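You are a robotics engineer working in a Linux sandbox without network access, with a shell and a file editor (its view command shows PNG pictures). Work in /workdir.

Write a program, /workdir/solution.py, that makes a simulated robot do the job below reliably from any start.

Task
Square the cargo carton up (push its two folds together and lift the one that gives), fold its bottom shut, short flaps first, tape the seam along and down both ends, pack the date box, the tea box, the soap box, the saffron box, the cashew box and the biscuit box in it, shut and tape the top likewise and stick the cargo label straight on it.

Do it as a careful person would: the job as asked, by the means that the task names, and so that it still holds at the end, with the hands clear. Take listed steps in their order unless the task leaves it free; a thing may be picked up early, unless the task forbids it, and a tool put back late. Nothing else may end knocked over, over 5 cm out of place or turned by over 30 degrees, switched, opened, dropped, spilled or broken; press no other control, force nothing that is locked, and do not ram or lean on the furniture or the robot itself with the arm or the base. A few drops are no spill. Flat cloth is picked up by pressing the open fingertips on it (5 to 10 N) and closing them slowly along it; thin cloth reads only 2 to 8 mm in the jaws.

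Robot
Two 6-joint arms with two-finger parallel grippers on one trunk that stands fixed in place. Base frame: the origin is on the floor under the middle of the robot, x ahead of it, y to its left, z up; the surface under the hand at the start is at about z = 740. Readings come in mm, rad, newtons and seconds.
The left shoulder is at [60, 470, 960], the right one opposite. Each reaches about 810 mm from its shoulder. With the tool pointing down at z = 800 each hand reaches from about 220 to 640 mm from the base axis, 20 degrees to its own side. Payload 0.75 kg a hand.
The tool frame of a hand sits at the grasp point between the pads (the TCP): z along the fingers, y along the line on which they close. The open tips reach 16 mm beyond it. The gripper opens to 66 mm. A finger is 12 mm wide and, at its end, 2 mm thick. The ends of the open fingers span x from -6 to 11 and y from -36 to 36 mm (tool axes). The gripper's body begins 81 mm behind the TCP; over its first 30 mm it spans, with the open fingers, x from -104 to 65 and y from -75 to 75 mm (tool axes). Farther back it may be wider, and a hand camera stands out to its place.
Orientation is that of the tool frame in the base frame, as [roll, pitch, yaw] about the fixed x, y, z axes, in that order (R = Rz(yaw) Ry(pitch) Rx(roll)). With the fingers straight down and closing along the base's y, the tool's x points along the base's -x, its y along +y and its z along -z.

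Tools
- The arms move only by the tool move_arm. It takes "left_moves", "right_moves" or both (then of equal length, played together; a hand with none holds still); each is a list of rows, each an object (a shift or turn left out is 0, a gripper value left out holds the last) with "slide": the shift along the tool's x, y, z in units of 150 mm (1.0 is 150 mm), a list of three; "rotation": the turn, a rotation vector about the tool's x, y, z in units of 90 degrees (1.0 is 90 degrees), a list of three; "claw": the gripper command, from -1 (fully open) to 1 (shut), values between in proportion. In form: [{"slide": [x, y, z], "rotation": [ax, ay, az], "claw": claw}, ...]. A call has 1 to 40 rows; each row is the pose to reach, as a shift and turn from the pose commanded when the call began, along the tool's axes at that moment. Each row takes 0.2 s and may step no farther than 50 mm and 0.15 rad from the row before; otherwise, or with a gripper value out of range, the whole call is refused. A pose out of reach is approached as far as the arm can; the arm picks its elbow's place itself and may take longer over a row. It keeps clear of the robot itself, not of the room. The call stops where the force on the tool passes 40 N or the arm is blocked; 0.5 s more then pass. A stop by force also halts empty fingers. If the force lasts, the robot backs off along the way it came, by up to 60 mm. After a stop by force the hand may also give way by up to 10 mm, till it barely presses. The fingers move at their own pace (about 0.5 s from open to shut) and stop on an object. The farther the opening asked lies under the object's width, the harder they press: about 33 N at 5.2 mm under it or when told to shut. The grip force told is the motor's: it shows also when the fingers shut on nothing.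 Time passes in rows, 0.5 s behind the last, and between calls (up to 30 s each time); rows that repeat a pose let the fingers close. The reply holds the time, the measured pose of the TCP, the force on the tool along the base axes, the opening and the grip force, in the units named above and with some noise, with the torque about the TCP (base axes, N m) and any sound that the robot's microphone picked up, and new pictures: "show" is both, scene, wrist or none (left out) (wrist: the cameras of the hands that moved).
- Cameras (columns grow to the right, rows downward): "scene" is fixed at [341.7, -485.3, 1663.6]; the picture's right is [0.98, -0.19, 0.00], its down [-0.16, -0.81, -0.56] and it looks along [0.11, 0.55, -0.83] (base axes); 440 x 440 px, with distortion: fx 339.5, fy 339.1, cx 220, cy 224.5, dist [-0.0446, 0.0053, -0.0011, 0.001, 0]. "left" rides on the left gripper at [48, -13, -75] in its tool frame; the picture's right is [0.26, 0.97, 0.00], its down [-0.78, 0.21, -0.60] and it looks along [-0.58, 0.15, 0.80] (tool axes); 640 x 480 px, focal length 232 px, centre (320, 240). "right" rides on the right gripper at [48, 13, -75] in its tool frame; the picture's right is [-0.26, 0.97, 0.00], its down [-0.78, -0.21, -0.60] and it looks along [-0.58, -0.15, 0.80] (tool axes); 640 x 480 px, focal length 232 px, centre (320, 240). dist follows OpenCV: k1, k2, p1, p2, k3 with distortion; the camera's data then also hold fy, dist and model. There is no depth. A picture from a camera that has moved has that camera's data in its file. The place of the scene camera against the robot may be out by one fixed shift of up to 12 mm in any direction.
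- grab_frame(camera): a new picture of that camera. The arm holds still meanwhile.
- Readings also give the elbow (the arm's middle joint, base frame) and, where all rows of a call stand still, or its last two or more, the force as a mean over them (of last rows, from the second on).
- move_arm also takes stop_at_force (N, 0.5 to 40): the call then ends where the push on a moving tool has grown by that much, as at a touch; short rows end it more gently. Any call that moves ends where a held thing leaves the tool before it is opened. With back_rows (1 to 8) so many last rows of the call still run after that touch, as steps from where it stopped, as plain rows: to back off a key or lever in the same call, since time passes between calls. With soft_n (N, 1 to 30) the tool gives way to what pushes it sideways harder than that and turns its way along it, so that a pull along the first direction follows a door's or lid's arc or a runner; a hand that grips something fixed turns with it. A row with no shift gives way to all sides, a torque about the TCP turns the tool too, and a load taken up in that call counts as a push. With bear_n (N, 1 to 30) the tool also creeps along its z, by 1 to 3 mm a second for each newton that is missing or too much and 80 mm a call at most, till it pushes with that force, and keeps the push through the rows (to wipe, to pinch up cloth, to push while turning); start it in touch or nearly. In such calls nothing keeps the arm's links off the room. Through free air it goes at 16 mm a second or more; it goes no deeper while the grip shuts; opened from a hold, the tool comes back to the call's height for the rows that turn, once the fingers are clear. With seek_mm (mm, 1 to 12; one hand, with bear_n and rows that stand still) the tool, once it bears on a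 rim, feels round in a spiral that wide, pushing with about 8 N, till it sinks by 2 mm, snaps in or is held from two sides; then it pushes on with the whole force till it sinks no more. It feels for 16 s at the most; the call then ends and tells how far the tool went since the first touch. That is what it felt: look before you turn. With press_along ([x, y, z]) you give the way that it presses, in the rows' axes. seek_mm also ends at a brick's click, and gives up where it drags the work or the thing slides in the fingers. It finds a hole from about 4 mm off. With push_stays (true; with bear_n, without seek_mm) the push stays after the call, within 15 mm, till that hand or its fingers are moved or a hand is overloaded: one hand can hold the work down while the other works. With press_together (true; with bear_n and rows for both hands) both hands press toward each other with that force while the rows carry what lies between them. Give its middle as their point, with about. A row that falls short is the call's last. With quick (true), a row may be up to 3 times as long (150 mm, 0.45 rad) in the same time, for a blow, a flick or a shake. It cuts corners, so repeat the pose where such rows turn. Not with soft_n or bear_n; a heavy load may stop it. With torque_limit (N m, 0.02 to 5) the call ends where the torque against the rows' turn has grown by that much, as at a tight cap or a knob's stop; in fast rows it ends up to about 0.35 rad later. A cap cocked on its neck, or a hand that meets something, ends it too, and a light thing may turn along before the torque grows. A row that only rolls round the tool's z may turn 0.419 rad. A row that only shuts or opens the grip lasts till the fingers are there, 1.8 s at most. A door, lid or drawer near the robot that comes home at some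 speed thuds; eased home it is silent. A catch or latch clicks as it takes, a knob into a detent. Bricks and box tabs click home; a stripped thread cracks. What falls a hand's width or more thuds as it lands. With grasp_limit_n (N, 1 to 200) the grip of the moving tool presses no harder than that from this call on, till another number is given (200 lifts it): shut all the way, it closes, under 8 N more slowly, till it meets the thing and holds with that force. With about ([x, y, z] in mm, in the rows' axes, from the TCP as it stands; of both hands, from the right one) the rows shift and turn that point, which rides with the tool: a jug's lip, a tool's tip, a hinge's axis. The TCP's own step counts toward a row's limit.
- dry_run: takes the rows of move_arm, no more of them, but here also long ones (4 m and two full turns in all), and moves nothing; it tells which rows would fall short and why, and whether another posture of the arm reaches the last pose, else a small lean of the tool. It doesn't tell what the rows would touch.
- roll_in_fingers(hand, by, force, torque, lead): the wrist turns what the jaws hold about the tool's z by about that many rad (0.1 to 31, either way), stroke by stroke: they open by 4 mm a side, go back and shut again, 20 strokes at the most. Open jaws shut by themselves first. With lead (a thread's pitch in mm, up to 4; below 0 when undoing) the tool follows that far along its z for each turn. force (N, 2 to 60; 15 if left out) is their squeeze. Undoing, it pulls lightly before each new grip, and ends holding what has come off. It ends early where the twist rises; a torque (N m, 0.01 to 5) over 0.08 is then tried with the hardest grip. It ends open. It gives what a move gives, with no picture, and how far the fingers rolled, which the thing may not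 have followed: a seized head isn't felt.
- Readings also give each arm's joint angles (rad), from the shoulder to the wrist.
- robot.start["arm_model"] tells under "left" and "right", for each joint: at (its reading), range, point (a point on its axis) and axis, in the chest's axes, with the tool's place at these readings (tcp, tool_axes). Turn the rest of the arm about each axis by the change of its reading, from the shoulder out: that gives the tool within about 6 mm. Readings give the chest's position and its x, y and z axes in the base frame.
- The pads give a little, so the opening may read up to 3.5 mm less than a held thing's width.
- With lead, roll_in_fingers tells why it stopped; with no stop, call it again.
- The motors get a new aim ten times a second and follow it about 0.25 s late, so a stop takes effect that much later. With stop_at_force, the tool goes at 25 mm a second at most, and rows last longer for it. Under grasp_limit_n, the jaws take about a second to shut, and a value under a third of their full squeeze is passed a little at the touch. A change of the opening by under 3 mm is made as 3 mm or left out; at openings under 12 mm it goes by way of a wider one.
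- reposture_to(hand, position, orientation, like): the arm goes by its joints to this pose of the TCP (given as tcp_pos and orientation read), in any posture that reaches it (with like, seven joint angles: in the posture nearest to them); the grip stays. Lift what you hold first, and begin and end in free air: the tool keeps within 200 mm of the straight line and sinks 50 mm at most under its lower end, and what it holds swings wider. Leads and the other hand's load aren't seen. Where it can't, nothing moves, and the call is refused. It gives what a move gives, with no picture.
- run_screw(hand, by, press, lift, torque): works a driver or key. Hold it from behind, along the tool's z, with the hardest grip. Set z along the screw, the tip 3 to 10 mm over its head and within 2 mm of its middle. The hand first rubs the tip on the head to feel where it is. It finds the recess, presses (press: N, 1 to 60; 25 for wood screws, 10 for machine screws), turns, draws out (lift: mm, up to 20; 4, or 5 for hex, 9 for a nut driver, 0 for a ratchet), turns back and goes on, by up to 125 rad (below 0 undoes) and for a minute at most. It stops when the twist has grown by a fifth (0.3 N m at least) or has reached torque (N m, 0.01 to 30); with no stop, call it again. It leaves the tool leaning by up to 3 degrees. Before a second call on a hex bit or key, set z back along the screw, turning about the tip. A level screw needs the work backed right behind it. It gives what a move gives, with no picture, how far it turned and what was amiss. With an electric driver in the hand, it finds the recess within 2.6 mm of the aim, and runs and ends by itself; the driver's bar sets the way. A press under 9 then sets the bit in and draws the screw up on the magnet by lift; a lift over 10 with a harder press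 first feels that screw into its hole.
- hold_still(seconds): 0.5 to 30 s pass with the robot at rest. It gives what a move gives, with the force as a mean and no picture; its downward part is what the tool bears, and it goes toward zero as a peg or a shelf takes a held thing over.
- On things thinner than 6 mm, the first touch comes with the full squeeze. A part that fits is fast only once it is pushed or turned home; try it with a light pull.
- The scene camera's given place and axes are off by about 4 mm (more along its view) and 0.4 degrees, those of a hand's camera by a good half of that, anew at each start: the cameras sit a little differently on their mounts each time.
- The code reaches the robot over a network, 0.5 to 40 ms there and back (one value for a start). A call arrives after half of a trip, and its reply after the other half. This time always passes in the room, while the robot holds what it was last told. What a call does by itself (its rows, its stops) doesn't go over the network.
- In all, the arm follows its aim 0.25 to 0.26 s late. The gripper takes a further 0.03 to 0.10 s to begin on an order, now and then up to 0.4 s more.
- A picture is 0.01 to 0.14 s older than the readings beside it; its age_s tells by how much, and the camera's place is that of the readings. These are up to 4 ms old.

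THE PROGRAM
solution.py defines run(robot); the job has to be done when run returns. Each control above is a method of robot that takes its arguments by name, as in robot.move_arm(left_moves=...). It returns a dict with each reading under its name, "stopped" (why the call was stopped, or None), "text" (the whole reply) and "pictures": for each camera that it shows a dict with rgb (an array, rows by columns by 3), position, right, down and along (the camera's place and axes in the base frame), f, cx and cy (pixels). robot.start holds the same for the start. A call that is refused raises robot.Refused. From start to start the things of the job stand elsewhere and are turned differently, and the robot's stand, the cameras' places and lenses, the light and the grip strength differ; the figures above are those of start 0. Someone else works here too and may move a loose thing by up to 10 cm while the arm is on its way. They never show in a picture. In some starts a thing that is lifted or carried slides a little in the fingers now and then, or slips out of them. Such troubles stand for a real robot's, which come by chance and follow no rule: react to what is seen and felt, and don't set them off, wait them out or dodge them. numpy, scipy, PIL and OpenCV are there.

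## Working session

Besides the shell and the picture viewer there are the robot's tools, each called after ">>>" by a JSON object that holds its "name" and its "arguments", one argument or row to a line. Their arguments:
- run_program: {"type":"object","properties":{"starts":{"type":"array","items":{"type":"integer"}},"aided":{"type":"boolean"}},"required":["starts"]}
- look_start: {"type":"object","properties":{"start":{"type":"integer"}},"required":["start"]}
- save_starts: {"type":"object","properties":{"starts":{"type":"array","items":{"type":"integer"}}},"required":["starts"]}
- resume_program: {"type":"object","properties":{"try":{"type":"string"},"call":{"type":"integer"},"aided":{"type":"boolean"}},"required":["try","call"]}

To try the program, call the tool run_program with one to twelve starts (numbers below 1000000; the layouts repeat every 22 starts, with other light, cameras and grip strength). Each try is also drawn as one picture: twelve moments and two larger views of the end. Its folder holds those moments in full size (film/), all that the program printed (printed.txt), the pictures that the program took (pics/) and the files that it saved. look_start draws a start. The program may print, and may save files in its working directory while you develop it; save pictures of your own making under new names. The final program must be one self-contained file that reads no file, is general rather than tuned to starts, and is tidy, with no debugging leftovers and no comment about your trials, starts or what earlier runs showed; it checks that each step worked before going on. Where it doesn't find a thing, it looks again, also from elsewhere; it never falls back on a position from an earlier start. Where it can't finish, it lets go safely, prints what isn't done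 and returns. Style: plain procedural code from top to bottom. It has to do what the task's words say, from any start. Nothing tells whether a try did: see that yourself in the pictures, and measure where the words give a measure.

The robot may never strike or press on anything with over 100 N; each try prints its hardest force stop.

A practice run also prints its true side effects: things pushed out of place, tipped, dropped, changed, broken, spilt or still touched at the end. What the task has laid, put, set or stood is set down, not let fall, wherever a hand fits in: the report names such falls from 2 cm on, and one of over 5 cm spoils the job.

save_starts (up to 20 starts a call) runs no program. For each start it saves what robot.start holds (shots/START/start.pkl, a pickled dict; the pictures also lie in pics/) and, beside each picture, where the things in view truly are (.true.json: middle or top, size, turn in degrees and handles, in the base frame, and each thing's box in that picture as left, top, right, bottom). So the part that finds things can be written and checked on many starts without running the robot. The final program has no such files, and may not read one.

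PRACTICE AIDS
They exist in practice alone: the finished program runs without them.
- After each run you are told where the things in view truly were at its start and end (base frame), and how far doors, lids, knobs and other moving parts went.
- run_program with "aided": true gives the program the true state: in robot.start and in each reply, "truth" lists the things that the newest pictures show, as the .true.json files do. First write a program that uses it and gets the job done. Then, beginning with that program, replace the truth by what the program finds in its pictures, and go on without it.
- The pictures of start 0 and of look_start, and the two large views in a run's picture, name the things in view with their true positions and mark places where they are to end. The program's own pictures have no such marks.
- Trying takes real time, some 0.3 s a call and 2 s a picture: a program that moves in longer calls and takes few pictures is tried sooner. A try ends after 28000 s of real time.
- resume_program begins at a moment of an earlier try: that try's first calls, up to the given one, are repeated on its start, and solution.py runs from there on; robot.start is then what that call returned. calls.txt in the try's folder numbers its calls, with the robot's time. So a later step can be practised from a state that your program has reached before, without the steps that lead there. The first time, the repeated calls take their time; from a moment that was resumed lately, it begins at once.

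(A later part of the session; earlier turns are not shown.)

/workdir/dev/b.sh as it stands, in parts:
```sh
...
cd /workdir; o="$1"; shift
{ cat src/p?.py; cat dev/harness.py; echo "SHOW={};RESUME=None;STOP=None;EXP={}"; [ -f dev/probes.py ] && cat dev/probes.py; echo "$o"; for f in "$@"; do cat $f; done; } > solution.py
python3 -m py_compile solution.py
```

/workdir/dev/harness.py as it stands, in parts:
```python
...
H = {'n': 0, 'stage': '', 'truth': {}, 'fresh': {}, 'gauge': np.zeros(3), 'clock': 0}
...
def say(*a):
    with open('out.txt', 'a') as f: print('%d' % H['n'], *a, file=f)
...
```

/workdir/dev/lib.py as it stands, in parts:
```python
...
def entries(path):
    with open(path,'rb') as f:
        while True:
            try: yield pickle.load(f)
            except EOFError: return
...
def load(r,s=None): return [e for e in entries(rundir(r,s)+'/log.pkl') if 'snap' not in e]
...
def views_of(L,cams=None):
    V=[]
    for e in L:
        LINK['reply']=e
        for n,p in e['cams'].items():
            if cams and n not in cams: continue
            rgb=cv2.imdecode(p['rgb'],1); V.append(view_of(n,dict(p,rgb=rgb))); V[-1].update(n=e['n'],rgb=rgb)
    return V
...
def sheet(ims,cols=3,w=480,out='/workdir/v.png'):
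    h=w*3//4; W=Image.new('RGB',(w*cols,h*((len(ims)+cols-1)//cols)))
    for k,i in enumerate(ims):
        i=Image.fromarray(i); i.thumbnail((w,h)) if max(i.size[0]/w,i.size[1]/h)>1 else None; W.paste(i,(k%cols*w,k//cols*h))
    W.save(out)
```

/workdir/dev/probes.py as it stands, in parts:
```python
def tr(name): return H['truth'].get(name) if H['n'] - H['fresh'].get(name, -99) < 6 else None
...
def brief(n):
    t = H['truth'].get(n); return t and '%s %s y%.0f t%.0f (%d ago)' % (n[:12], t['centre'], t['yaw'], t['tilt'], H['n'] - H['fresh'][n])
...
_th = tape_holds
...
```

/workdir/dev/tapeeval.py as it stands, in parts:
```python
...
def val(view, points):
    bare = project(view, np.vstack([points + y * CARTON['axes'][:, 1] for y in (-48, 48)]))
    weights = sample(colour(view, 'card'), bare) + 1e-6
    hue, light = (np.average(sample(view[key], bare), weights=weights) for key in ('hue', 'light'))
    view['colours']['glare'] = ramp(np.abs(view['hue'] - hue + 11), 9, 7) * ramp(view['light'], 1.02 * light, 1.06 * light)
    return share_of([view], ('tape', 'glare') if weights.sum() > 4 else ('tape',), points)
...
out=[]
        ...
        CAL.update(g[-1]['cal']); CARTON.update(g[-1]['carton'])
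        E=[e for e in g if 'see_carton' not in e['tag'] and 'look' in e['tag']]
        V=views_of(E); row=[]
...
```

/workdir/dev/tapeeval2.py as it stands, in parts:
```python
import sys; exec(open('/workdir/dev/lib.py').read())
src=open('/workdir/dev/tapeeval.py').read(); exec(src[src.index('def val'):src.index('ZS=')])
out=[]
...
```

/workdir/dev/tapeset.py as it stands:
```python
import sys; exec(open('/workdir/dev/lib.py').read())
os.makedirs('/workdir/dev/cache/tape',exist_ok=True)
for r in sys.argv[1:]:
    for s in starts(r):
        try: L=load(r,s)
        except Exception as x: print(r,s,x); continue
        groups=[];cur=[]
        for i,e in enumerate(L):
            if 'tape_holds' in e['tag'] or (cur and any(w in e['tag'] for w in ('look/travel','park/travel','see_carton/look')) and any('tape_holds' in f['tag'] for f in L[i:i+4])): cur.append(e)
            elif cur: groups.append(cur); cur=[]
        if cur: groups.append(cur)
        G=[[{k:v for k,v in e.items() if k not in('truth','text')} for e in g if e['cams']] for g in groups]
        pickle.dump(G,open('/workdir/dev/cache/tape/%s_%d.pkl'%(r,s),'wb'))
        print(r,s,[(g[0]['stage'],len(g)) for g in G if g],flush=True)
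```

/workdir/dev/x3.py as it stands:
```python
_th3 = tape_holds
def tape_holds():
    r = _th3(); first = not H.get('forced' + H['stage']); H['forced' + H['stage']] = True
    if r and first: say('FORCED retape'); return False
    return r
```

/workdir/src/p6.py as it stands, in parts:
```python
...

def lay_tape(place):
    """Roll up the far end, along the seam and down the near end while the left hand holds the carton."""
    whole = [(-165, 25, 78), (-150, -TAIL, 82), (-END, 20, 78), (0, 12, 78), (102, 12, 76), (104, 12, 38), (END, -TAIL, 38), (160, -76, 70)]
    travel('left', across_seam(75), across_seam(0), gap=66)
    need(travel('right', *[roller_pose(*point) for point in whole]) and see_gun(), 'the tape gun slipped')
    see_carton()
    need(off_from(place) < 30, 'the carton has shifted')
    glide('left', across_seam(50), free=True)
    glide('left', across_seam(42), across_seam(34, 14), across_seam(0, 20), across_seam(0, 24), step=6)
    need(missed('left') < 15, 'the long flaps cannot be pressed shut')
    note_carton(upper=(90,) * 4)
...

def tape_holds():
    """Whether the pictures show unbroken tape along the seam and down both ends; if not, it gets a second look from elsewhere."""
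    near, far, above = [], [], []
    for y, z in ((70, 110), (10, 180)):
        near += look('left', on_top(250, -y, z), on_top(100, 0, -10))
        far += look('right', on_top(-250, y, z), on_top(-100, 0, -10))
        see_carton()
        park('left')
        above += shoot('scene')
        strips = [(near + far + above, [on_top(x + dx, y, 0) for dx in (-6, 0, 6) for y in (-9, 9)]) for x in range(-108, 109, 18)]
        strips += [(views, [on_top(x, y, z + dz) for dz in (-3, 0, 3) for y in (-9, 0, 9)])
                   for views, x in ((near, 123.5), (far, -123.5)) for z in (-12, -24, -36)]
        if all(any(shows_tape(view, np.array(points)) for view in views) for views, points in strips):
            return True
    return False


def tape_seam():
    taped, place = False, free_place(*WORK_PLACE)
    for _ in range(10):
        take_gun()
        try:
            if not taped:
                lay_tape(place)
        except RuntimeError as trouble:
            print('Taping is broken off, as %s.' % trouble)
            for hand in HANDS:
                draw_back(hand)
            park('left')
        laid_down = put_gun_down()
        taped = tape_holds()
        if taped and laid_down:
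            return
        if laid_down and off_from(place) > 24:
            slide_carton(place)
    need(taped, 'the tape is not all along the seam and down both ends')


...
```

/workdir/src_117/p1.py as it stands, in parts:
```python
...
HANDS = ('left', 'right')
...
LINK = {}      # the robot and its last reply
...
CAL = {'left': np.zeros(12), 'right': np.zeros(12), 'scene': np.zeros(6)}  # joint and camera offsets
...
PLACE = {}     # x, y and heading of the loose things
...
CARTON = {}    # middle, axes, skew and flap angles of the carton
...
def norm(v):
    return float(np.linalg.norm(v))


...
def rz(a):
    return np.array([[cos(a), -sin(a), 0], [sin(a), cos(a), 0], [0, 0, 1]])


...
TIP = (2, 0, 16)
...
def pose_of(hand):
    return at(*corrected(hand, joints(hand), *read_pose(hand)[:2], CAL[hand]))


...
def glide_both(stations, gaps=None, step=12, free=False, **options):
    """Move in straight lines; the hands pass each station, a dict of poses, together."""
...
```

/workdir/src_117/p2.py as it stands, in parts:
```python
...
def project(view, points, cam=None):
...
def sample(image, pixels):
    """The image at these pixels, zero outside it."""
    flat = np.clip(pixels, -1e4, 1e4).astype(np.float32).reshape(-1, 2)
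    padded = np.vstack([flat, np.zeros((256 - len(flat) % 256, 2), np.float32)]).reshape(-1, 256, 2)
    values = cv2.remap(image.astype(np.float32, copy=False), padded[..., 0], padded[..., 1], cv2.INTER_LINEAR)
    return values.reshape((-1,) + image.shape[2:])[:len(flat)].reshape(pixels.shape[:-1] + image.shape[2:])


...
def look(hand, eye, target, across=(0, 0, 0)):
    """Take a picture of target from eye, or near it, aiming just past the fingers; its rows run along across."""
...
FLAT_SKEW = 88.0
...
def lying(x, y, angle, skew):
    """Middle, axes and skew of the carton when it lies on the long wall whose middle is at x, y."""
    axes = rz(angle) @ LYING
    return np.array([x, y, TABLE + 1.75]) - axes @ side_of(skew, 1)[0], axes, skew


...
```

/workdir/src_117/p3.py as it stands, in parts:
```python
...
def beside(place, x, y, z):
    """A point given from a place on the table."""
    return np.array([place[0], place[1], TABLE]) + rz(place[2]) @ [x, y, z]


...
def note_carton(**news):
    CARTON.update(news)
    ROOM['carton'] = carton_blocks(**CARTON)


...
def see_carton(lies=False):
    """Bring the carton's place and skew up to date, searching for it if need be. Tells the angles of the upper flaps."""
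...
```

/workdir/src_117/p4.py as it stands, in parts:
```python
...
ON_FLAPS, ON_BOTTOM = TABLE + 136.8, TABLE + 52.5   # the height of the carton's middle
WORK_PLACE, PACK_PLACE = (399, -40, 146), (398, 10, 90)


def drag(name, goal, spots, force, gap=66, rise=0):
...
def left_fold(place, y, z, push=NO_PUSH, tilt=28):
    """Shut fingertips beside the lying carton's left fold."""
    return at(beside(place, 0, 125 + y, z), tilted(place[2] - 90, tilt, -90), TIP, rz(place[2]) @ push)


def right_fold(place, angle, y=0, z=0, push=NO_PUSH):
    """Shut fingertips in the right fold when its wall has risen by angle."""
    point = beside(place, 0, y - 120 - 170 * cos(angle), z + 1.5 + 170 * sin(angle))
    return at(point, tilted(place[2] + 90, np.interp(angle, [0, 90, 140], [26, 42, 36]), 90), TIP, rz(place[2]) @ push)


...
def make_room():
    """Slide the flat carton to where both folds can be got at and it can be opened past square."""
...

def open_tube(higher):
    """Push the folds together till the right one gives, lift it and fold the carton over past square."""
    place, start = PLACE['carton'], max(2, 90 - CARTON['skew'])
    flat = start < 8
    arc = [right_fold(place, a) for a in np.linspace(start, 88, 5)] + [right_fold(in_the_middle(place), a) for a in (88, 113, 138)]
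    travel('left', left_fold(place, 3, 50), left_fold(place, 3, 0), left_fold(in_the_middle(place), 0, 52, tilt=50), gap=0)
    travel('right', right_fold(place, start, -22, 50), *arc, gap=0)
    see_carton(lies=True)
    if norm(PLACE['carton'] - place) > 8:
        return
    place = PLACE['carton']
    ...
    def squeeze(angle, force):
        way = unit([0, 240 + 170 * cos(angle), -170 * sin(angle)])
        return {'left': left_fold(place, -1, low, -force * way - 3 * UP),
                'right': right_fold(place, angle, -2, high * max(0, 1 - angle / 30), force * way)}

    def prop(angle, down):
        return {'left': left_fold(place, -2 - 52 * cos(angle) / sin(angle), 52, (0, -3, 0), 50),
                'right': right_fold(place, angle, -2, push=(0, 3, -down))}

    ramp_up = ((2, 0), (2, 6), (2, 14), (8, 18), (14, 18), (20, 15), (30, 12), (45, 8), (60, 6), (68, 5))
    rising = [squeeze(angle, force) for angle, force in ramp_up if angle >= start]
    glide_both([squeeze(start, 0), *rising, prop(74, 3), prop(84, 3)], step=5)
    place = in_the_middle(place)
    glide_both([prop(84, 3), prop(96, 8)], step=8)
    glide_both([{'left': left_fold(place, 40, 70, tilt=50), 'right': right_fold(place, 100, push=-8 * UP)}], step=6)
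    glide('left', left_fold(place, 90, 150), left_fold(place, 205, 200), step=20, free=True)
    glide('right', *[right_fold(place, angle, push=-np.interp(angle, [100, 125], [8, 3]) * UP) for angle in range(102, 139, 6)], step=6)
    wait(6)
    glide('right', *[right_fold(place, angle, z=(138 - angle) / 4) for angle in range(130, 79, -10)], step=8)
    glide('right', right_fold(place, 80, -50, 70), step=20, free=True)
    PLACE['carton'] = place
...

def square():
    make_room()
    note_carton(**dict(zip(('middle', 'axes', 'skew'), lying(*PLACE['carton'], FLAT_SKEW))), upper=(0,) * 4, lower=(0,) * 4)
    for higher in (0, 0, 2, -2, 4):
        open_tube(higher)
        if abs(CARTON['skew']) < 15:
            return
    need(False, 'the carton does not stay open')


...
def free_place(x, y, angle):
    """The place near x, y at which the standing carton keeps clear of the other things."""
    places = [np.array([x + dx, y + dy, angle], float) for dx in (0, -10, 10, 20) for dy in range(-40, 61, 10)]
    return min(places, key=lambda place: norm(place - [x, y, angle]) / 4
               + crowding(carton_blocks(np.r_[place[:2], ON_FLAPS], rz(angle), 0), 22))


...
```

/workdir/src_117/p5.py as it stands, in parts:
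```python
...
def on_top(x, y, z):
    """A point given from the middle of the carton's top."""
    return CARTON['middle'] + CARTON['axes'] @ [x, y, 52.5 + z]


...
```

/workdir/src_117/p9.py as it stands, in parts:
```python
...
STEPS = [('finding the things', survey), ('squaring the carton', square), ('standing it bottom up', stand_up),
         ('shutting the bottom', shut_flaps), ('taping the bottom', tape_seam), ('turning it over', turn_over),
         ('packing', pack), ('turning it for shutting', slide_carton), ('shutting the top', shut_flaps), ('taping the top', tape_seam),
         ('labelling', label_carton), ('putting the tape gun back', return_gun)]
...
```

```bash
cd /workdir; sed -n '/== square/,/== stand/p' runs/097_start103/out.txt | cut -c1-170; sed -n '/== square/,/== stand/p' runs/118_start207/out.txt | cut -c1-170; cat > dev/t32.py <<'EOF'
import sys; exec(open('/workdir/dev/lib.py').read())
L=load(sys.argv[1],sys.argv[2]); n0,n1=int(sys.argv[3]),int(sys.argv[4])
for e in L:
    if n0<=e['n']<=n1 and e['call']!='grab_frame':
        LINK['reply']=e; CAL.update(e['cal']); place=e['place']['carton']; o=beside(place,0,0,0); R=rz(place[2]); s=''
        for h in HANDS:
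            p,A,_=pose_of(h); a=e['aim'][h]
            s+=' %s tip %s aim %s F %s'%(h[0],((p+A@TIP-o)@R).round(1),((a[0]+a[1]@TIP-o)@R).round(1),(np.array(e[h+'_wrist_force'])@R).round().astype(int))
        print(e['n'],e['tag'].split('/')[-1][-16:],s)
EOF
python dev/t32.py 119 103 70 82;  python dev/t32.py 119 103 93 103; python dev/t32.py 119 103 116 125; echo; python dev/t32.py 119 207 72 85; python dev/t32.py 119 207 95 103
```

```text
52 == square 105 s
52 drag carton [368.6 135.9   0.3] [480. 150.   0.]
64 locate carton [475.  149.5  -0.7] off 5 err [106.4  13.7  -0.7] calls 0
69 see open_tube [479.3  64.3 745.8] 90 skew 88 [] moved 5 err [ 4.6  1.4 -0.2] 1.1 true wall [2.0] tilt 0 
87 see open_tube [469.9  19.9 828.3] 91 skew -4 [] moved 94 err [-1.6  0.9 -0.2] 2.0 true wall [92.0] tilt 0 
87 == stand 186 s
54 == square 115 s
54 drag carton [472.7 138.9   0.5] [480. 130.  12.]
66 locate carton lie 0 [472.7 131.4   7.2] off 9 err [-0.   0.4  0.2] calls 0
66 drag carton [472.7 131.4   7.2] [480. 130.  12.]
83 see open_tube [494.8  46.3 745.5] 102 skew 89 [] moved 1 err [ 0.2 -0.3 -0.2] 0.5 true wall [2.0] tilt 0 
101 see open_tube [499.7  14.4 828.4] 101 skew 2 [] moved 89 err [ 0.3  2.8 -0.2] 0.2 true wall [92.2] tilt 0 
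101 == stand 208 s
70 table_under:1181  l tip [ -0.3 129.3   9.1] aim [ -0. 128.   8.] F [-3  1  2] r tip [  -2.3 -310.2   59. ] aim [  -3.3 -308.3   57.4] F [ 3  2 -1]
71 table_under:1182  l tip [  0.5 128.3  -2.3] aim [ -0. 128.   0.] F [1 1 7] r tip [  -2.3 -310.3   59.2] aim [  -3.3 -308.3   57.4] F [ 4  1 -1]
72 table_under:1181  l tip [  0.4 128.3  -2.3] aim [ -0. 128.   0.] F [2 2 7] r tip [  -0.2 -307.8    6.9] aim [  -0. -306.    8.] F [-4 -2  1]
73 table_under:1182  l tip [  0.5 128.3  -2.3] aim [ -0. 128.   0.] F [2 0 6] r tip [   0.5 -304.     2.7] aim [  -0. -306.    0.] F [-1  0 11]
74 open_tube:1199  l tip [  0.3 128.4  -2.3] aim [ -0. 128.   0.] F [1 1 7] r tip [  -1.1 -302.8   15.2] aim [  -0.  -305.9   14.1] F [ 4  2 -2]
75 open_tube:1200  l tip [  0.3 128.4  -2.3] aim [ -0. 128.   0.] F [1 1 6] r tip [  -0.3 -299.3    9.5] aim [  -0.  -299.9   10.1] F [-3 -3  1]
76 open_tube:1214  l tip [ -5.5 110.3   0.5] aim [ -0.  121.5  52. ] F [ 3 -1 -1] r tip [ -14.3 -213.4  127. ] aim [  -0.  -135.8  170.6] F [-2 -1 -1]
77 open_tube:1214  l tip [ -4.2 113.2  52.2] aim [ -0.  121.5  52. ] F [ 3  0 -3] r tip [  -7.6 -128.3  165.9] aim [  -0.  -135.8  170.6] F [-4 -4  0]
78 open_tube:1216  l tip [-5.5  4.2 51.8] aim [-0.  12.1 52. ] F [ 3 -2 -2] r tip [  -9.5 -216.1  158. ] aim [  -0.  -220.6  170.6] F [-4 -2  0]
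79 open_tube:1217  l tip [-0.2 46.2 68.3] aim [-0.  48.7 70. ] F [ 3 -1 -3] r tip [  -4.2 -209.3  154.1] aim [  -0.  -206.8  168.9] F [-4 -2  0]
80 open_tube:1218  l tip [  0.5 213.4 198.8] aim [ -0.  213.7 200. ] F [ 0  0 -2] r tip [  -3.8 -208.9  154.3] aim [  -0.  -206.8  168.9] F [-3 -1  0]
81 open_tube:1219  l tip [  1.  213.6 200.1] aim [ -0.  213.7 200. ] F [ 2  0 -1] r tip [  -2.9 -110.6  108.9] aim [  -0.  -110.   115.3] F [-4 -4  0]
82 open_tube:1220  l tip [  1.8 213.6 201.4] aim [ -0.  213.7 200. ] F [ 1 -1 -1] r tip [  -2.3 -109.7  109.4] aim [  -0.  -110.   115.3] F [-2 -4  1]
93 table_under:1181  l tip [  0.6 127.4   7.5] aim [  0. 128.   8.] F [-3  0  1] r tip [  -0.9 -310.5   55.7] aim [  -0.5 -312.5   57.4] F [0 0 1]
94 table_under:1182  l tip [ -0.4 128.8  -2.2] aim [  0. 128.   0.] F [ 1 -1  4] r tip [  -1.2 -310.6   55.4] aim [  -0.5 -312.5   57.4] F [ 0 -1  1]
95 table_under:1181  l tip [ -0.4 128.8  -2.3] aim [  0. 128.   0.] F [2 0 5] r tip [  -2.4 -305.8    7.7] aim [  -0. -306.    8.] F [-3 -1  2]
96 table_under:1182  l tip [ -0.3 128.8  -2.4] aim [  0. 128.   0.] F [1 0 3] r tip [   2.2 -303.6    4. ] aim [  -0. -306.    0.] F [-1  0 13]
97 open_tube:1199  l tip [ -0.4 128.9  -2.3] aim [  0. 128.   0.] F [0 0 6] r tip [  -1.5 -303.1   15.6] aim [   0.  -305.9   15.4] F [ 4  2 -2]
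98 open_tube:1200  l tip [ -0.4 128.9  -2.3] aim [  0. 128.   0.] F [ 0 -1  6] r tip [  -0.6 -300.3   10.6] aim [  -0.  -299.9   11.4] F [-3 -1  1]
99 open_tube:1214  l tip [ -6.7 113.5   0. ] aim [ -0.  121.5  52. ] F [ 1  0 -1] r tip [ -12.9 -215.1  125.2] aim [  -0.  -135.8  170.6] F [ 1  0 -2]
100 open_tube:1214  l tip [ -4.1 115.2  53.7] aim [ -0.  121.5  52. ] F [ 3  0 -2] r tip [  -7.8 -129.8  167.8] aim [  -0.  -135.8  170.6] F [-4 -3  0]
101 open_tube:1216  l tip [-5.5 42.7 53.2] aim [-0.  49.7 52. ] F [ 3 -2 -2] r tip [  -9.  -179.4  159.7] aim [  -0.  -183.   170.6] F [-4 -1  0]
102 open_tube:1217  l tip [-1.4 85.4 70.5] aim [-0.  86.3 70. ] F [ 3 -1 -2] r tip [  -4.2 -173.4  155.3] aim [  -0.  -169.2  168.9] F [-5 -2 -1]
103 open_tube:1218  l tip [ -0.  252.1 201.4] aim [ -0.  251.3 200. ] F [ 0 -1 -2] r tip [  -3.8 -172.9  155.6] aim [  -0.  -169.2  168.9] F [-3 -2  1]
116 table_under:1181  l tip [  1.4 129.1   7.9] aim [ -0. 128.   8.] F [ 1 -1  1] r tip [  -3.  -316.5   55.6] aim [  -4.3 -316.3   57.4] F [1 1 1]
117 table_under:1182  l tip [ -1.  128.9  -2.4] aim [  0. 128.   0.] F [ 0 -1  7] r tip [  -3.3 -316.5   55.1] aim [  -4.3 -316.3   57.4] F [1 0 1]
118 table_under:1181  l tip [ -1.  128.9  -2.5] aim [  0. 128.   0.] F [-1 -1  7] r tip [  -1.5 -306.2    7.4] aim [  -0. -306.    8.] F [-3 -1  1]
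119 table_under:1182  l tip [ -0.9 128.9  -2.5] aim [  0. 128.   0.] F [-1 -1  7] r tip [   0.7 -304.7    3.3] aim [  -0. -306.    0.] F [-1  0 12]
120 open_tube:1199  l tip [ -0.9 128.9  -2.5] aim [  0. 128.   0.] F [-1  0  9] r tip [  -1.8 -303.4   17.3] aim [  -0.  -305.9   16.7] F [ 2  1 -3]
121 open_tube:1200  l tip [ -1.  128.9  -2.5] aim [  0. 128.   0.] F [0 0 8] r tip [  -0.8 -300.2   12.6] aim [   0.  -299.9   12.7] F [-3 -1  1]
122 open_tube:1214  l tip [ -6.2 111.1   0.8] aim [ -0.  121.5  52. ] F [ 3 -2 -1] r tip [ -12.7 -216.8  123.7] aim [  -0.  -135.8  170.6] F [-1 -1 -3]
123 open_tube:1214  l tip [ -3.9 115.2  53.1] aim [ -0.  121.5  52. ] F [ 3 -2 -2] r tip [  -8.1 -129.1  166.1] aim [  -0.  -135.8  170.6] F [-4 -4  0]
124 open_tube:1216  l tip [-4.8 50.6 53.3] aim [-0. 58. 52.] F [ 4 -1 -3] r tip [ -10.3 -170.9  156.4] aim [  -0.  -174.7  170.6] F [-3 -3  0]
125 open_tube:1217  l tip [ 0.3 94.7 69.4] aim [-0.  94.6 70. ] F [ 4 -2 -2] r tip [  -3.9 -164.3  153.4] aim [  -0.  -160.9  168.9] F [-4 -3  0]

72 table_under:1181  l tip [  0.2 129.2   5.5] aim [  0. 128.   8.] F [0 2 1] r tip [  -2.2 -314.5   57.2] aim [  -2.  -310.8   57.4] F [ 6  1 -2]
73 table_under:1182  l tip [ -1.5 128.3  -1.5] aim [  0. 128.   0.] F [1 1 6] r tip [  -2.3 -314.2   57.4] aim [  -2.  -310.8   57.4] F [ 4  1 -2]
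74 table_under:1181  l tip [ -1.5 128.3  -1.5] aim [  0. 128.   0.] F [2 0 5] r tip [   1.2 -305.7    9.9] aim [   0. -306.    8.] F [-5 -1  1]
75 table_under:1182  l tip [ -1.5 128.3  -1.5] aim [  0. 128.   0.] F [1 0 4] r tip [   0.2 -305.1   -2.3] aim [   0. -306.    0.] F [ 0 -1  7]
76 open_tube:1199  l tip [ -1.5 128.3  -1.5] aim [  0. 128.   0.] F [1 1 7] r tip [  -0.5 -303.3    8.6] aim [  -0.  -305.9    9.1] F [ 5  0 -3]
77 open_tube:1200  l tip [ -1.5 128.3  -1.5] aim [  0. 128.   0.] F [1 1 6] r tip [   1.5 -297.5    8.1] aim [   0.  -299.9    5.1] F [0 0 1]
78 open_tube:1214  l tip [  1.  132.   -1.6] aim [  0.  121.5  52. ] F [ 0  9 -1] r tip [  11.4 -262.   120.6] aim [   0.  -135.8  170.6] F [  0 -14   2]
79 open_tube:1214  l tip [  1.  133.2  -1.7] aim [  0.  121.5  52. ] F [-1  2  6] r tip [  30.3 -249.7  151.6] aim [   0.  -135.8  170.6] F [3 1 1]
80 open_tube:1216  l tip [30.3 51.1 31.1] aim [-0.   9.5 52. ] F [0 0 0] r tip [  33.  -335.5  173.2] aim [   0.  -223.2  170.6] F [3 0 0]
81 open_tube:1217  l tip [14.3 76.9 38.1] aim [-0.  46.1 70. ] F [-2  1 -1] r tip [  43.  -317.   159.2] aim [  -0.  -209.4  168.9] F [3 0 0]
82 open_tube:1218  l tip [ -0.9 211.8 196. ] aim [ -0.  211.1 200. ] F [3 0 0] r tip [  42.4 -317.5  159.2] aim [  43.  -317.   159.2] F [3 0 0]
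83 open_tube:1219  l tip [ -1.9 212.4 196. ] aim [ -0.  211.1 200. ] F [ 2  0 -1] r tip [   1.9 -117.8  108.2] aim [   0.  -112.6  115.3] F [-8 -4  0]
84 open_tube:1220  l tip [ -2.2 212.2 196.2] aim [ -0.  211.1 200. ] F [ 2 -1  0] r tip [   2.6 -117.   108. ] aim [   0.  -112.6  115.3] F [-6 -4  0]
85 open_tube:1221  l tip [ -2.4 212.5 196.7] aim [ -0.  211.1 200. ] F [ 2 -1  0] r tip [   2.  -273.2  182.2] aim [   0.  -268.5  183.4] F [6 1 0]
95 table_under:1181  l tip [  0.8 128.6   8.6] aim [  0. 128.   8.] F [ 1 -1  1] r tip [  -0.5 -309.   106. ] aim [  -0.9 -305.8  107.6] F [-5  0  1]
96 table_under:1182  l tip [ -1.3 129.3  -1.8] aim [  0. 128.   0.] F [ 1 -2  5] r tip [  -0.4 -309.2  106. ] aim [  -0.9 -305.8  107.6] F [-5 -1  0]
97 open_tube:1199  l tip [ -1.4 129.4  -1.8] aim [  0. 128.   0.] F [ 1 -1  4] r tip [   0.3 -296.9   58. ] aim [   0.  -296.5   57.6] F [0 0 1]
98 open_tube:1200  l tip [ -1.4 129.4  -1.8] aim [  0. 128.   0.] F [-1 -1  4] r tip [  -2.7 -290.6   54.2] aim [   0.  -290.5   57.6] F [-6  0  0]
99 open_tube:1214  l tip [  1.8 131.2  -1.8] aim [  0.  121.5  52. ] F [0 0 0] r tip [  23.2 -243.3  166.3] aim [   0.  -135.8  170.6] F [3 0 0]
100 open_tube:1216  l tip [12.1 82.9 20.1] aim [ 0.  53.9 52. ] F [ 0  1 -1] r tip [  26.7 -299.7  170.1] aim [   0.  -178.8  170.6] F [ 5 -2  0]
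101 open_tube:1217  l tip [-0.2 91.9 66.5] aim [ 0.  90.4 70. ] F [ 4 -2 -2] r tip [   5.8 -176.7  151. ] aim [   0.  -165.1  168.9] F [-5 -1  0]
102 open_tube:1218  l tip [  0.3 255.  196.9] aim [  0.  255.4 200. ] F [ 3 -1  1] r tip [   5.9 -176.2  150.9] aim [   0.  -165.1  168.9] F [-4  0  0]
103 open_tube:1219  l tip [ -0.9 256.2 196.9] aim [  0.  255.4 200. ] F [ 2 -1 -1] r tip [  9.  -78.5 109.9] aim [  0.  -68.3 115.3] F [-2  0  1]
```

```bash
cd /workdir; python - <<'EOF'
import glob,re,collections
C=collections.Counter()
for f in sorted(glob.glob('runs/*/out.txt')):
    r=f.split('/')[1]
    if r[:3]<'085': continue
    t=open(f).read()
    if '== square' not in t: continue
    part=t.split('== square')[1].split('== stand')[0]
    n=len(re.findall('see open_tube',part)); b=part.count('blocked'); C[n]+=1
    if n!=2 or b: print(r,n,b,'stand' in t, re.findall(r'drag carton.*',part)[:1])
print(C)
EOF
```

```text
089_start55 0 0 False ['drag carton [306.1 113.1   0.5] [480.  90.   0.]']
119_start103 10 0 False ['drag carton [368.5 136.1   0.4] [480. 130.   0.]']
119_start207 4 5 False ['drag carton [473.9 139.8   0.5] [480. 130.  12.]']
Counter({2: 205, 0: 1, 10: 1, 4: 1})
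```

```bash
cd /workdir; cat > dev/t33.py <<'EOF'
import sys; exec(open('/workdir/dev/lib.py').read())
rows=[]
for f in sorted(glob.glob('/workdir/runs/1*/log.pkl')):
    E=[]
    for e in entries(f):
        if e.get('snap')=='stand': break
        if 'snap' not in e and e['stage']=='square' and e['call']=='move_arm' and e['tag'].split('/')[-1].split(':')[0] in('table_under','open_tube'): E.append(e)
    if len(E)<8: continue
    def tips(e):
        LINK['reply']=e; CAL.update(e['cal']); place=e['place']['carton']; o=beside(place,0,0,0); R=rz(place[2])
        return [(pose_of(h)[0]+pose_of(h)[1]@TIP-o)@R for h in HANDS]+[np.array(e['right_wrist_force'])@R]
    low=tips(E[1])[0][2]; _,rt,F=tips(E[3]); pre=tips(E[5])[1]; l,r,_=tips(E[6]); l2,r2,_=tips(E[7])
    rows.append((f.split('/')[-2],low,rt[2],F[2],rt[1],pre[1],pre[2]-rt[2],l[1],r[1],r[2],norm([r[1]-l[1]+245,r[2]]),norm(r-l),E[0]['place']['carton'][1],E[0]['place']['carton'][2]))
A=np.array([r[1:] for r in rows]); ok=np.array([not r[0].startswith(('119_start103','119_start207')) for r in rows])
print(ok.sum(),'low high Fz ytouch ypre zpre-high | ly ry rz radius dist | y yaw')
for q in (0,5,25,50,75,95,100): print(q,np.percentile(A[ok],q,axis=0))
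for r in rows:
    if r[0][:3] in('118','119') or r[2]>1.5 or r[6]>9.5: print(r[0],np.array(r[1:]))
EOF
python dev/t33.py
```

```text
73 low high Fz ytouch ypre zpre-high | ly ry rz radius dist | y yaw
0 [  -5.1   -5.7    1.2 -307.5 -301.6    5.8  122.8 -236.9  118.7  166.2  376.5   49.1  -12.2]
5 [  -3.6   -3.9    3.6 -306.7 -300.7    6.   125.1 -235.5  123.2  167.8  377.6   66.9  -11.2]
25 [  -2.4   -2.3    5.2 -306.  -300.1    6.8  126.8 -233.   125.6  170.   380.3  101.5   -0.9]
50 [  -1.6   -1.5    6.8 -305.7 -299.6    7.4  127.5 -231.4  127.1  170.7  381.1  127.8    0.2]
75 [  -1.    -0.6    8.2 -305.2 -299.     7.7  128.1 -230.3  128.2  171.8  382.1  133.7    9.5]
95 [   0.     0.     9.8 -304.2 -298.2    8.2  129.  -228.3  130.5  172.8  384.3  150.6   12.8]
100 [   3.2    0.7   12.1 -303.1 -296.9    8.8  129.8 -227.1  132.2  173.3  386.1  164.1   13.5]
118_start202 [  -1.1   -5.7    4.1 -307.1 -298.9    7.9  124.4 -236.8  118.7  166.2  380.   105.4   -1.4]
118_start207 [  -2.1   -4.7    5.5 -306.2 -298.7    8.1  127.2 -235.1  119.1  167.2  381.9  129.6   11.5]
119_start103 [  -2.3    2.7   10.8 -304.  -299.3    6.8  110.3 -213.4  127.   149.4  347.6  126.3    0.2]
119_start114 [  -0.5   -2.7    3.8 -304.8 -299.4    7.6  127.9 -234.1  124.5  170.9  382.8  106.6    1.3]
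119_start136 [  -1.    -2.5    4.7 -306.  -300.4    5.9  126.8 -231.8  127.2  170.5  380.4  107.9    0.3]
119_start139 [  -1.4   -0.5    7.9 -305.9 -299.8    6.   127.7 -233.   128.1  172.7  383.   150.8   -0. ]
119_start202 [  -0.7   -4.8    1.2 -305.5 -299.     8.1  124.7 -232.5  122.9  166.4  377.4  105.1   -0.9]
119_start207 [  -1.5   -2.3    7.4 -305.1 -297.5   10.4  132.  -262.   120.6  191.7  412.7  129.    11.1]
```

```bash
cd /workdir; sed -n '/== tape1/,$p' runs/119_start202/out.txt | grep -v "^[0-9]* see \|gun \[\|roll \[[-0-9]* *\(-5\|22\|14\|-20\) \|roll \[15 \|roll \[114\|roll \[141" | cut -c1-150 | head -60; for s in 139 114 136; do echo "## $s"; grep -h "roll \[104\|roll \[136\|tape [TF]\|!!" runs/119_start$s/out.txt | cut -c1-110; done
```

```text
141 == tape1 313 s
164 roll [-136  -52   82    9] [-124    1  -53] F [-6 -5 -3] rip 
173 roll [104   8  38   2   8] [108   6   1] F [-5  5 -2] ripriprip 
177 roll [136 -14  38  -9] [121   4 -19] F [ 4  1 -7] rip 
178 roll [121 -58  38  -9   1] [121   4 -64] F [ 8 -1 -3] rip 
179 roll [161 -74  70] [169  -1 -70] F [-1  5 -4]  
183 !! tape_seam/put_gun_down/travel:486 None heard: snap
199 tape True [0.91, 0.91, 0.91, 0.91, 0.91, 0.91, 0.91, 0.91, 0.91, 0.91, 0.91, 0.83, 0.91, 0.91]
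199 FORCED retape
222 roll [-136  -52   82    9] [-124    0  -54] F [-7 -5 -2]  
231 roll [104   8  38   2   8] [108   1   4] F [-2  2  1] ripripripriprip 
235 roll [136 -14  38  -9] [116   3 -19] F [ 5 -1 -5] rip 
236 roll [116 -58  38  -9   1] [116   3 -64] F [14 -7 -1] rip 
237 roll [156 -74  70] [165   0 -73] F [-1  5 -4]  
241 !! tape_seam/put_gun_down/travel:486 None heard: snap
266 tape False [0.91, 0.91, 0.91, 0.91, 0.91, 0.91, 0.91, 0.91, 0.91, 0.91, 0.91, 0.91, 0.41, 0.13]
288 roll [-136  -52   82    9] [-123    0  -54] F [-6 -4 -3] rip 
297 roll [104   8  38   2   8] [110   3   0] F [-1  1  1] ripriprip 
301 roll [136 -14  38  -9] [119   4 -17] F [ 4  1 -6] rip 
302 roll [119 -58  38  -9   1] [120   3 -65] F [11 -2  0] rip 
303 roll [159 -74  70] [169   0 -73] F [-1  5 -4]  
307 !! tape_seam/put_gun_down/travel:486 None heard: snap
332 tape False [0.91, 0.91, 0.91, 0.91, 0.91, 0.91, 0.91, 0.91, 0.91, 0.91, 0.91, 0.91, 0.26, 0.1]
354 roll [-136  -52   82    9] [-124    1  -57] F [-6 -4 -3]  
363 roll [104   7  38   2   8] [107   2   4] F [-4  5  0] ripripriprip 
367 roll [136 -15  38  -9] [117   4 -19] F [ 6 -2 -3] rip 
368 roll [117 -59  38  -9   1] [116   3 -63] F [14 -6 -1] rip 
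369 roll [157 -74  70] [167   0 -73] F [-1  4 -3]  
373 !! tape_seam/put_gun_down/travel:486 None heard: snap
398 tape False [0.91, 0.91, 0.91, 0.91, 0.91, 0.91, 0.91, 0.91, 0.91, 0.91, 0.91, 0.91, 0.28, 0.08]
420 roll [-136  -52   82    9] [-123    0  -54] F [-7 -4 -3] rip 
429 roll [104   7  38   2   8] [107   2   2] F [-3  4 -2] ripriprip 
433 roll [136 -15  38  -9] [117   4 -16] F [-1  6 -6] rip 
434 roll [117 -59  38  -9   1] [118   4 -63] F [12 -8 -2] rip 
435 roll [157 -74  70] [166   0 -73] F [ 0  5 -4]  
439 !! tape_seam/put_gun_down/travel:486 None heard: snap
464 tape False [0.91, 0.91, 0.91, 0.91, 0.91, 0.91, 0.91, 0.91, 0.91, 0.91, 0.91, 0.91, 0.34, 0.38]
486 roll [-136  -52   82    9] [-125    1  -55] F [-6 -4 -3]  
495 roll [104   7  38   2   8] [108   3   2] F [-2  0  0] ripripripriprip 
499 roll [136 -15  38  -9] [115   3 -18] F [ 8 -4 -2] rip 
500 roll [115 -59  38  -9   1] [115   3 -63] F [ 7  0 -5] rip 
501 roll [155 -74  70] [165   0 -72] F [-1  4 -3]  
505 !! tape_seam/put_gun_down/travel:486 None heard: snap
530 tape False [0.91, 0.91, 0.91, 0.91, 0.91, 0.91, 0.91, 0.91, 0.91, 0.91, 0.91, 0.91, 0.28, 0.27]
552 roll [-136  -52   82    9] [-123    1  -54] F [-5 -4 -3]  
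561 roll [104   8  38   2   8] [107   3   3] F [-4  5 -2] ripriprip 
565 roll [136 -14  38  -9] [120   4 -19] F [ 5 -1 -4] rip 
566 roll [120 -58  38  -9   1] [121   4 -62] F [13 -6 -3] rip 
567 roll [160 -74  70] [168   0 -70] F [-1  4 -3]  
571 !! tape_seam/put_gun_down/travel:486 None heard: snap
596 tape False [0.91, 0.91, 0.91, 0.91, 0.91, 0.91, 0.91, 0.91, 0.91, 0.91, 0.91, 0.91, 0.43, 0.24]
619 roll [-136  -52   82    9] [-123    1  -57] F [-6 -4 -3]  
628 roll [104   8  38   2   8] [108   5  -4] F [-5  6 -3] ripriprip 
632 roll [136 -14  38  -9] [119   4 -18] F [ 3  1 -5] rip 
633 roll [119 -58  38  -9   1] [119   3 -64] F [13 -6 -1] rip 
634 roll [159 -74  70] [168   0 -73] F [ 0  4 -3]  
638 !! tape_seam/put_gun_down/travel:486 None heard: snap
663 tape False [0.91, 0.91, 0.91, 0.91, 0.91, 0.91, 0.91, 0.91, 0.91, 0.91, 0.91, 0.91, 0.26, 0.07]
685 roll [-136  -52   82    9] [-124    2  -55] F [-6 -3 -4] rip 
694 roll [104   8  38   2   8] [106   3   1] F [-2  2  0] ripriprip 
## 139
187 roll [104   7  38   2   8] [111   3   0] F [-2  1 -1] ripripriprip 
191 roll [136 -15  38  -9] [122   3 -19] F [ 5 -1 -5] rip 
193 !! tape_seam/lay_tape:1659 None heard: snap
213 tape True [0.91, 0.91, 0.91, 0.91, 0.91, 0.91, 0.91, 0.91, 0.91, 0.91, 0.91, 0.91, 0.91, 0.91]
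244 roll [104   6  38   2   8] [111   5   2] F [-2  2 -1] ripripriprip 
248 roll [136 -16  38  -9] [122   4 -21] F [ 5  0 -6] rip 
250 !! tape_seam/lay_tape:1659 None heard: snap
270 tape True [0.91, 0.91, 0.91, 0.91, 0.91, 0.91, 0.91, 0.91, 0.91, 0.91, 0.91, 0.91, 0.91, 0.91]
## 114
174 roll [104   7  38   2   8] [109   5  -1] F [ 1 -1  0] ripriprip 
178 roll [136 -15  38  -9] [117   1 -19] F [ 9 -6 -2] rip 
184 !! tape_seam/put_gun_down/travel:486 None heard: snap
200 tape True [0.91, 0.91, 0.91, 0.91, 0.91, 0.91, 0.91, 0.91, 0.91, 0.91, 0.91, 0.91, 0.91, 0.91]
231 roll [104   7  38   2   8] [109   6  -2] F [-4  5 -2] ripriprip 
235 roll [136 -15  38  -9] [116   4 -23] F [ 6 -4 -4] rip 
241 !! tape_seam/put_gun_down/travel:486 None heard: snap
257 tape True [0.91, 0.91, 0.91, 0.91, 0.91, 0.91, 0.91, 0.91, 0.91, 0.91, 0.91, 0.91, 0.91, 0.91]
## 136
171 roll [104   7  38   2   8] [108   4   2] F [-6  5 -1] ripriprip 
175 roll [136 -15  38  -9] [117   4 -17] F [ 1  2 -5] rip 
181 !! tape_seam/put_gun_down/travel:486 None heard: snap
197 tape True [0.91, 0.91, 0.91, 0.91, 0.91, 0.91, 0.91, 0.91, 0.91, 0.91, 0.91, 0.91, 0.91, 0.91]
228 roll [104   7  38   2   8] [108   3   3] F [-1  0  0] ripriprip 
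232 roll [136 -15  38  -9] [117   5 -18] F [ 2  3 -5] rip 
238 !! tape_seam/put_gun_down/travel:486 None heard: snap
254 tape True [0.91, 0.91, 0.91, 0.91, 0.91, 0.91, 0.91, 0.91, 0.91, 0.91, 0.91, 0.91, 0.91, 0.91]
```

```bash
cd /workdir; python dev/tapeset.py 118 119 >/dev/null; cat > dev/t34.py <<'EOF'
import sys; exec(open('/workdir/dev/lib.py').read())
src=open('/workdir/dev/tapeeval.py').read(); exec(src[src.index('def val'):src.index('ZS=')])
G=pickle.load(open('/workdir/dev/cache/tape/119_202.pkl','rb')); ims=[]
for k,g in enumerate(G):
    CAL.update(g[-1]['cal']); CARTON.update(g[-1]['carton'])
    V=views_of([e for e in g if 'see_carton' not in e['tag']])
    top=[max(val(v,np.array([on_top(x+dx,y,0) for dx in (-6,0,6) for y in (-9,9)])) for v in V) for x in range(-108,109,18)]
    ends=[[round(float(val(v,np.array([on_top(x,y,z+dz) for dz in (-3,0,3) for y in (-9,0,9)]))),2) for z in (-12,-24,-36)] for cam,x in (('left',123.5),('right',-123.5)) for v in V if v['name']==cam]
    print(k,round(float(min(top)),2),ends)
    if k in (0,1,2):
        for v in V:
            if v['name']=='right':
                P=np.array([on_top(-123.5,y,z+dz) for z in (-12,-24,-36) for dz in (-3,0,3) for y in (-9,0,9)]); px=project(v,P); c=px.mean(0).astype(int)
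                im=cv2.resize(np.pad(v['rgb'],((80,80),(80,80),(0,0)))[c[1]+20:c[1]+140,c[0]:c[0]+160],None,fx=3,fy=3,interpolation=cv2.INTER_CUBIC)
                for u in (px-c+[80,60])*3: cv2.circle(im,(int(u[0]),int(u[1])),1,(0,255,255),-1)
                ims.append(im); print('   sat',np.round(sample(v['sat'],px).mean()*100),'hue',np.round(sample(v['hue'],px).mean()),'light',np.round(sample(v['light'],px).mean()))
sheet(ims,3,480)
EOF
python dev/t34.py
```

```text
0 0.91 [[0.91, 0.91, 0.91], [0.83, 0.91, 0.91]]
   sat 63.0 hue 62.0 light 87.0
1 0.91 [[0.91, 0.91, 0.91], [0.91, 0.91, 0.91], [0.41, 0.91, 0.91], [0.13, 0.91, 0.91]]
   sat 58.0 hue 62.0 light 93.0
   sat 59.0 hue 64.0 light 99.0
2 0.91 [[0.91, 0.91, 0.91], [0.91, 0.91, 0.91], [0.26, 0.91, 0.91], [0.1, 0.89, 0.91]]
   sat 59.0 hue 61.0 light 98.0
   sat 59.0 hue 62.0 light 98.0
3 0.91 [[0.91, 0.91, 0.91], [0.91, 0.91, 0.91], [0.28, 0.91, 0.91], [0.08, 0.88, 0.91]]
4 0.91 [[0.91, 0.91, 0.91], [0.91, 0.91, 0.91], [0.34, 0.91, 0.91], [0.38, 0.91, 0.91]]
5 0.91 [[0.91, 0.91, 0.91], [0.91, 0.91, 0.91], [0.28, 0.91, 0.91], [0.27, 0.88, 0.91]]
6 0.91 [[0.91, 0.91, 0.91], [0.91, 0.91, 0.91], [0.43, 0.91, 0.91], [0.24, 0.91, 0.91]]
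7 0.91 [[0.91, 0.91, 0.91], [0.91, 0.91, 0.91], [0.26, 0.91, 0.91], [0.07, 0.88, 0.91]]
8 0.91 [[0.91, 0.91, 0.91], [0.91, 0.91, 0.91], [0.36, 0.91, 0.91], [0.23, 0.91, 0.91]]
9 0.91 [[0.91, 0.91, 0.91], [0.81, 0.91, 0.91]]
```

View /workdir/v.png

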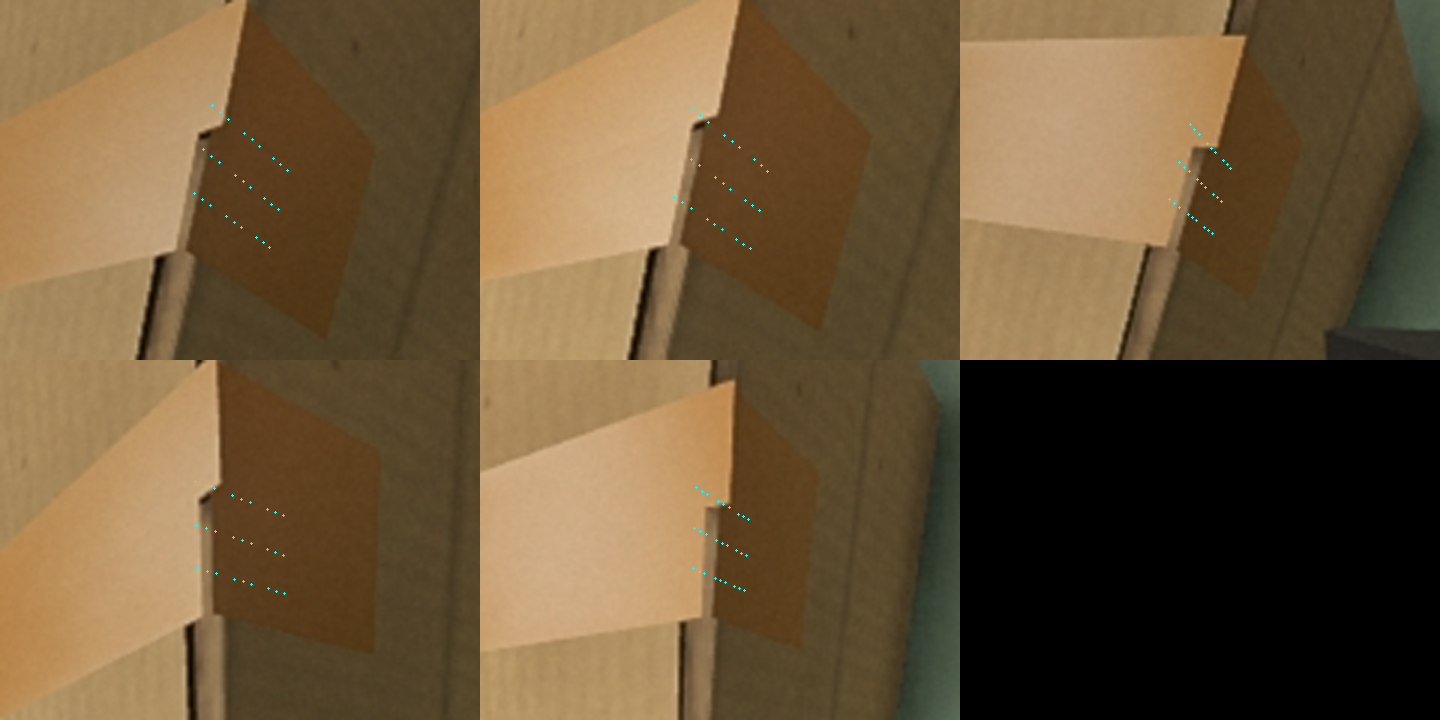

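```bash
cd /workdir; grep -ln "def open_tube" src/*.py; python - <<'EOF'
def edit(p,*pairs):
    s=open(p).read()
    for a,b in pairs:
        assert s.count(a)==1,a; s=s.replace(a,b)
    open(p,'w').write(s)
edit('src/p6.py',
('''def tape_holds():
    """Whether the pictures show unbroken tape along the seam and down both ends; if not, it gets a second look from elsewhere."""
''','''def tape_holds(depth):
    """Whether tape shows along the seam and down both ends, the near one from this depth on; if not, it gets a second look."""
'''),
("""        strips += [(views, [on_top(x, y, z + dz) for dz in (-3, 0, 3) for y in (-9, 0, 9)])
                   for views, x in ((near, 123.5), (far, -123.5)) for z in (-12, -24, -36)]
""","""        strips += [(views, [on_top(x, y, dz - z) for dz in (-3, 0, 3) for y in (-9, 0, 9)])
                   for views, x, depths in ((near, 123.5, (depth, 24, 36)), (far, -123.5, (24, 36))) for z in depths]
"""),
("    taped, place = False, free_place(*WORK_PLACE)\n","    taped, layers, place = False, 0, free_place(*WORK_PLACE)\n"),
("                lay_tape(place)\n","                lay_tape(place)\n                layers += 1\n"),
("taped = tape_holds()","taped = tape_holds(13 if layers < 3 else 24)"))
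edit('src/p4.py',
('''def open_tube(higher):
    """Push the folds together till the right one gives, lift it and fold the carton over past square."""
''','''def fold_gives(place):
    """Whether the fingertips are where the two folds must be if the right wall has turned about its foot."""
    left, right = (point + axes @ TIP for point, axes, _ in map(pose_of, HANDS))
    return abs(norm(right - left + 245 * rz(place[2])[:, 1]) - 170) < 10


def open_tube(higher):
    """Push the folds together till the right one gives, lift it and fold the carton over past square."""
'''),
("""    ramp_up = ((2, 0), (2, 6), (2, 14), (8, 18), (14, 18), (20, 15), (30, 12), (45, 8), (60, 6), (68, 5))
    rising = [squeeze(angle, force) for angle, force in ramp_up if angle >= start]
    glide_both([squeeze(start, 0), *rising, prop(74, 3), prop(84, 3)], step=5)
""","""    def rising(*steps):
        return [squeeze(angle, force) for angle, force in steps if angle >= start]

    glide_both(rising((start, 0), (2, 0), (2, 6), (2, 14), (8, 18), (14, 18), (20, 15), (30, 12), (45, 8)), step=5)
    if flat and not fold_gives(place):
        glide_both([squeeze(angle, 6) for angle in (30, 18, 7)], step=6)
        glide_both([{'left': left_fold(place, y, z + 8), 'right': right_fold(place, 7, -y - 14, z)} for y, z in ((8, 0), (16, 50))], step=6)
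        see_carton(lies=True)
        return
    glide_both([*rising((60, 6), (68, 5)), prop(74, 3), prop(84, 3)], step=5)
"""),
("""def square():
    make_room()
    note_carton(**dict(zip(('middle', 'axes', 'skew'), lying(*PLACE['carton'], FLAT_SKEW))), upper=(0,) * 4, lower=(0,) * 4)
    for higher in (0, 0, 2, -2, 4):
        open_tube(higher)
""","""def square():
    for higher in HIGHER:
        if CARTON.get('skew', FLAT_SKEW) > 82:
            make_room()
            note_carton(**dict(zip(('middle', 'axes', 'skew'), lying(*PLACE['carton'], FLAT_SKEW))), upper=(0,) * 4, lower=(0,) * 4)
        open_tube(higher)
"""),
("WORK_PLACE, PACK_PLACE = (399, -40, 146), (398, 10, 90)\n","WORK_PLACE, PACK_PLACE = (399, -40, 146), (398, 10, 90)\nHIGHER = (0, 0, -2, -4, 2, -6, -1, -3)              # how much higher the right fold is pushed, attempt by attempt\n"))
edit('dev/probes.py',("def tape_holds():\n    H['shares'] = []; r = _th();","def tape_holds(*a):\n    H['shares'] = []; r = _th(*a);"))
edit('dev/x3.py',("def tape_holds():\n    r = _th3();","def tape_holds(*a):\n    r = _th3(*a);"))
open('dev/probes.py','a').write('''_fg = fold_gives
def fold_gives(place):
    r = _fg(place); left, right = (point + axes @ TIP for point, axes, _ in map(pose_of, HANDS))
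    say('gives', r, 'radius %.0f' % norm(right - left + 245 * rz(place[2])[:, 1]), brief('cargo carton'), [x['now'] for n, x in H['truth'].items() if n.endswith('wall') and tr(n)]); return r
_tu = table_under
def table_under(hand, pose):
    r = _tu(hand, pose); say('table', hand, '%.1f' % r); return r
_ot = open_tube
def open_tube(higher):
    say('attempt', higher); return _ot(higher)
''')
open('dev/x4.py','w').write('''_sq = square
def square():
    global HIGHER
    k = int(LINK['robot'].start['right_tcp_pos'][0] * 10 + LINK['robot'].start['left_tcp_pos'][2] * 10) % 2
    HIGHER = ((6, 4, 2, 0, 0, -2), (-7, -5, -3, -1, 0, 0))[k]
    _sq()
STEPS[1] = (STEPS[1][0], square)
''')
EOF
grep -n "CARTON" src/p3.py | head; sed -n '/^STEPS/,$p' src/p9.py; dev/b.sh "SHOW={'table_under':'both','open_tube':'both'};STOP='stand';RESUME=('119_start103','square');HIGHER=(0,-3,-6,-1)"
```

```text
src/p4.py
35:    CARTON.update(news)
36:    ROOM['carton'] = carton_blocks(**CARTON)
152:    old = dict(CARTON)
STEPS = [('finding the things', survey), ('squaring the carton', square), ('standing it bottom up', stand_up),
         ('shutting the bottom', shut_flaps), ('taping the bottom', tape_seam), ('turning it over', turn_over),
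         ('packing', pack), ('turning it for shutting', slide_carton), ('shutting the top', shut_flaps), ('taping the top', tape_seam),
         ('labelling', label_carton), ('putting the tape gun back', return_gun)]


def run(robot):
    LINK.update(robot=robot, reply=robot.start)
    for number, (_, step) in enumerate(STEPS):
        try:
            step()
        except Exception as trouble:
            print('Stopped, as %s. Not done: %s.' % (trouble, ', '.join(name for name, _ in STEPS[number:])))
            let_go()
            return
    for hand in HANDS:
        park(hand)
    print('The carton is packed, taped and labelled.')
```

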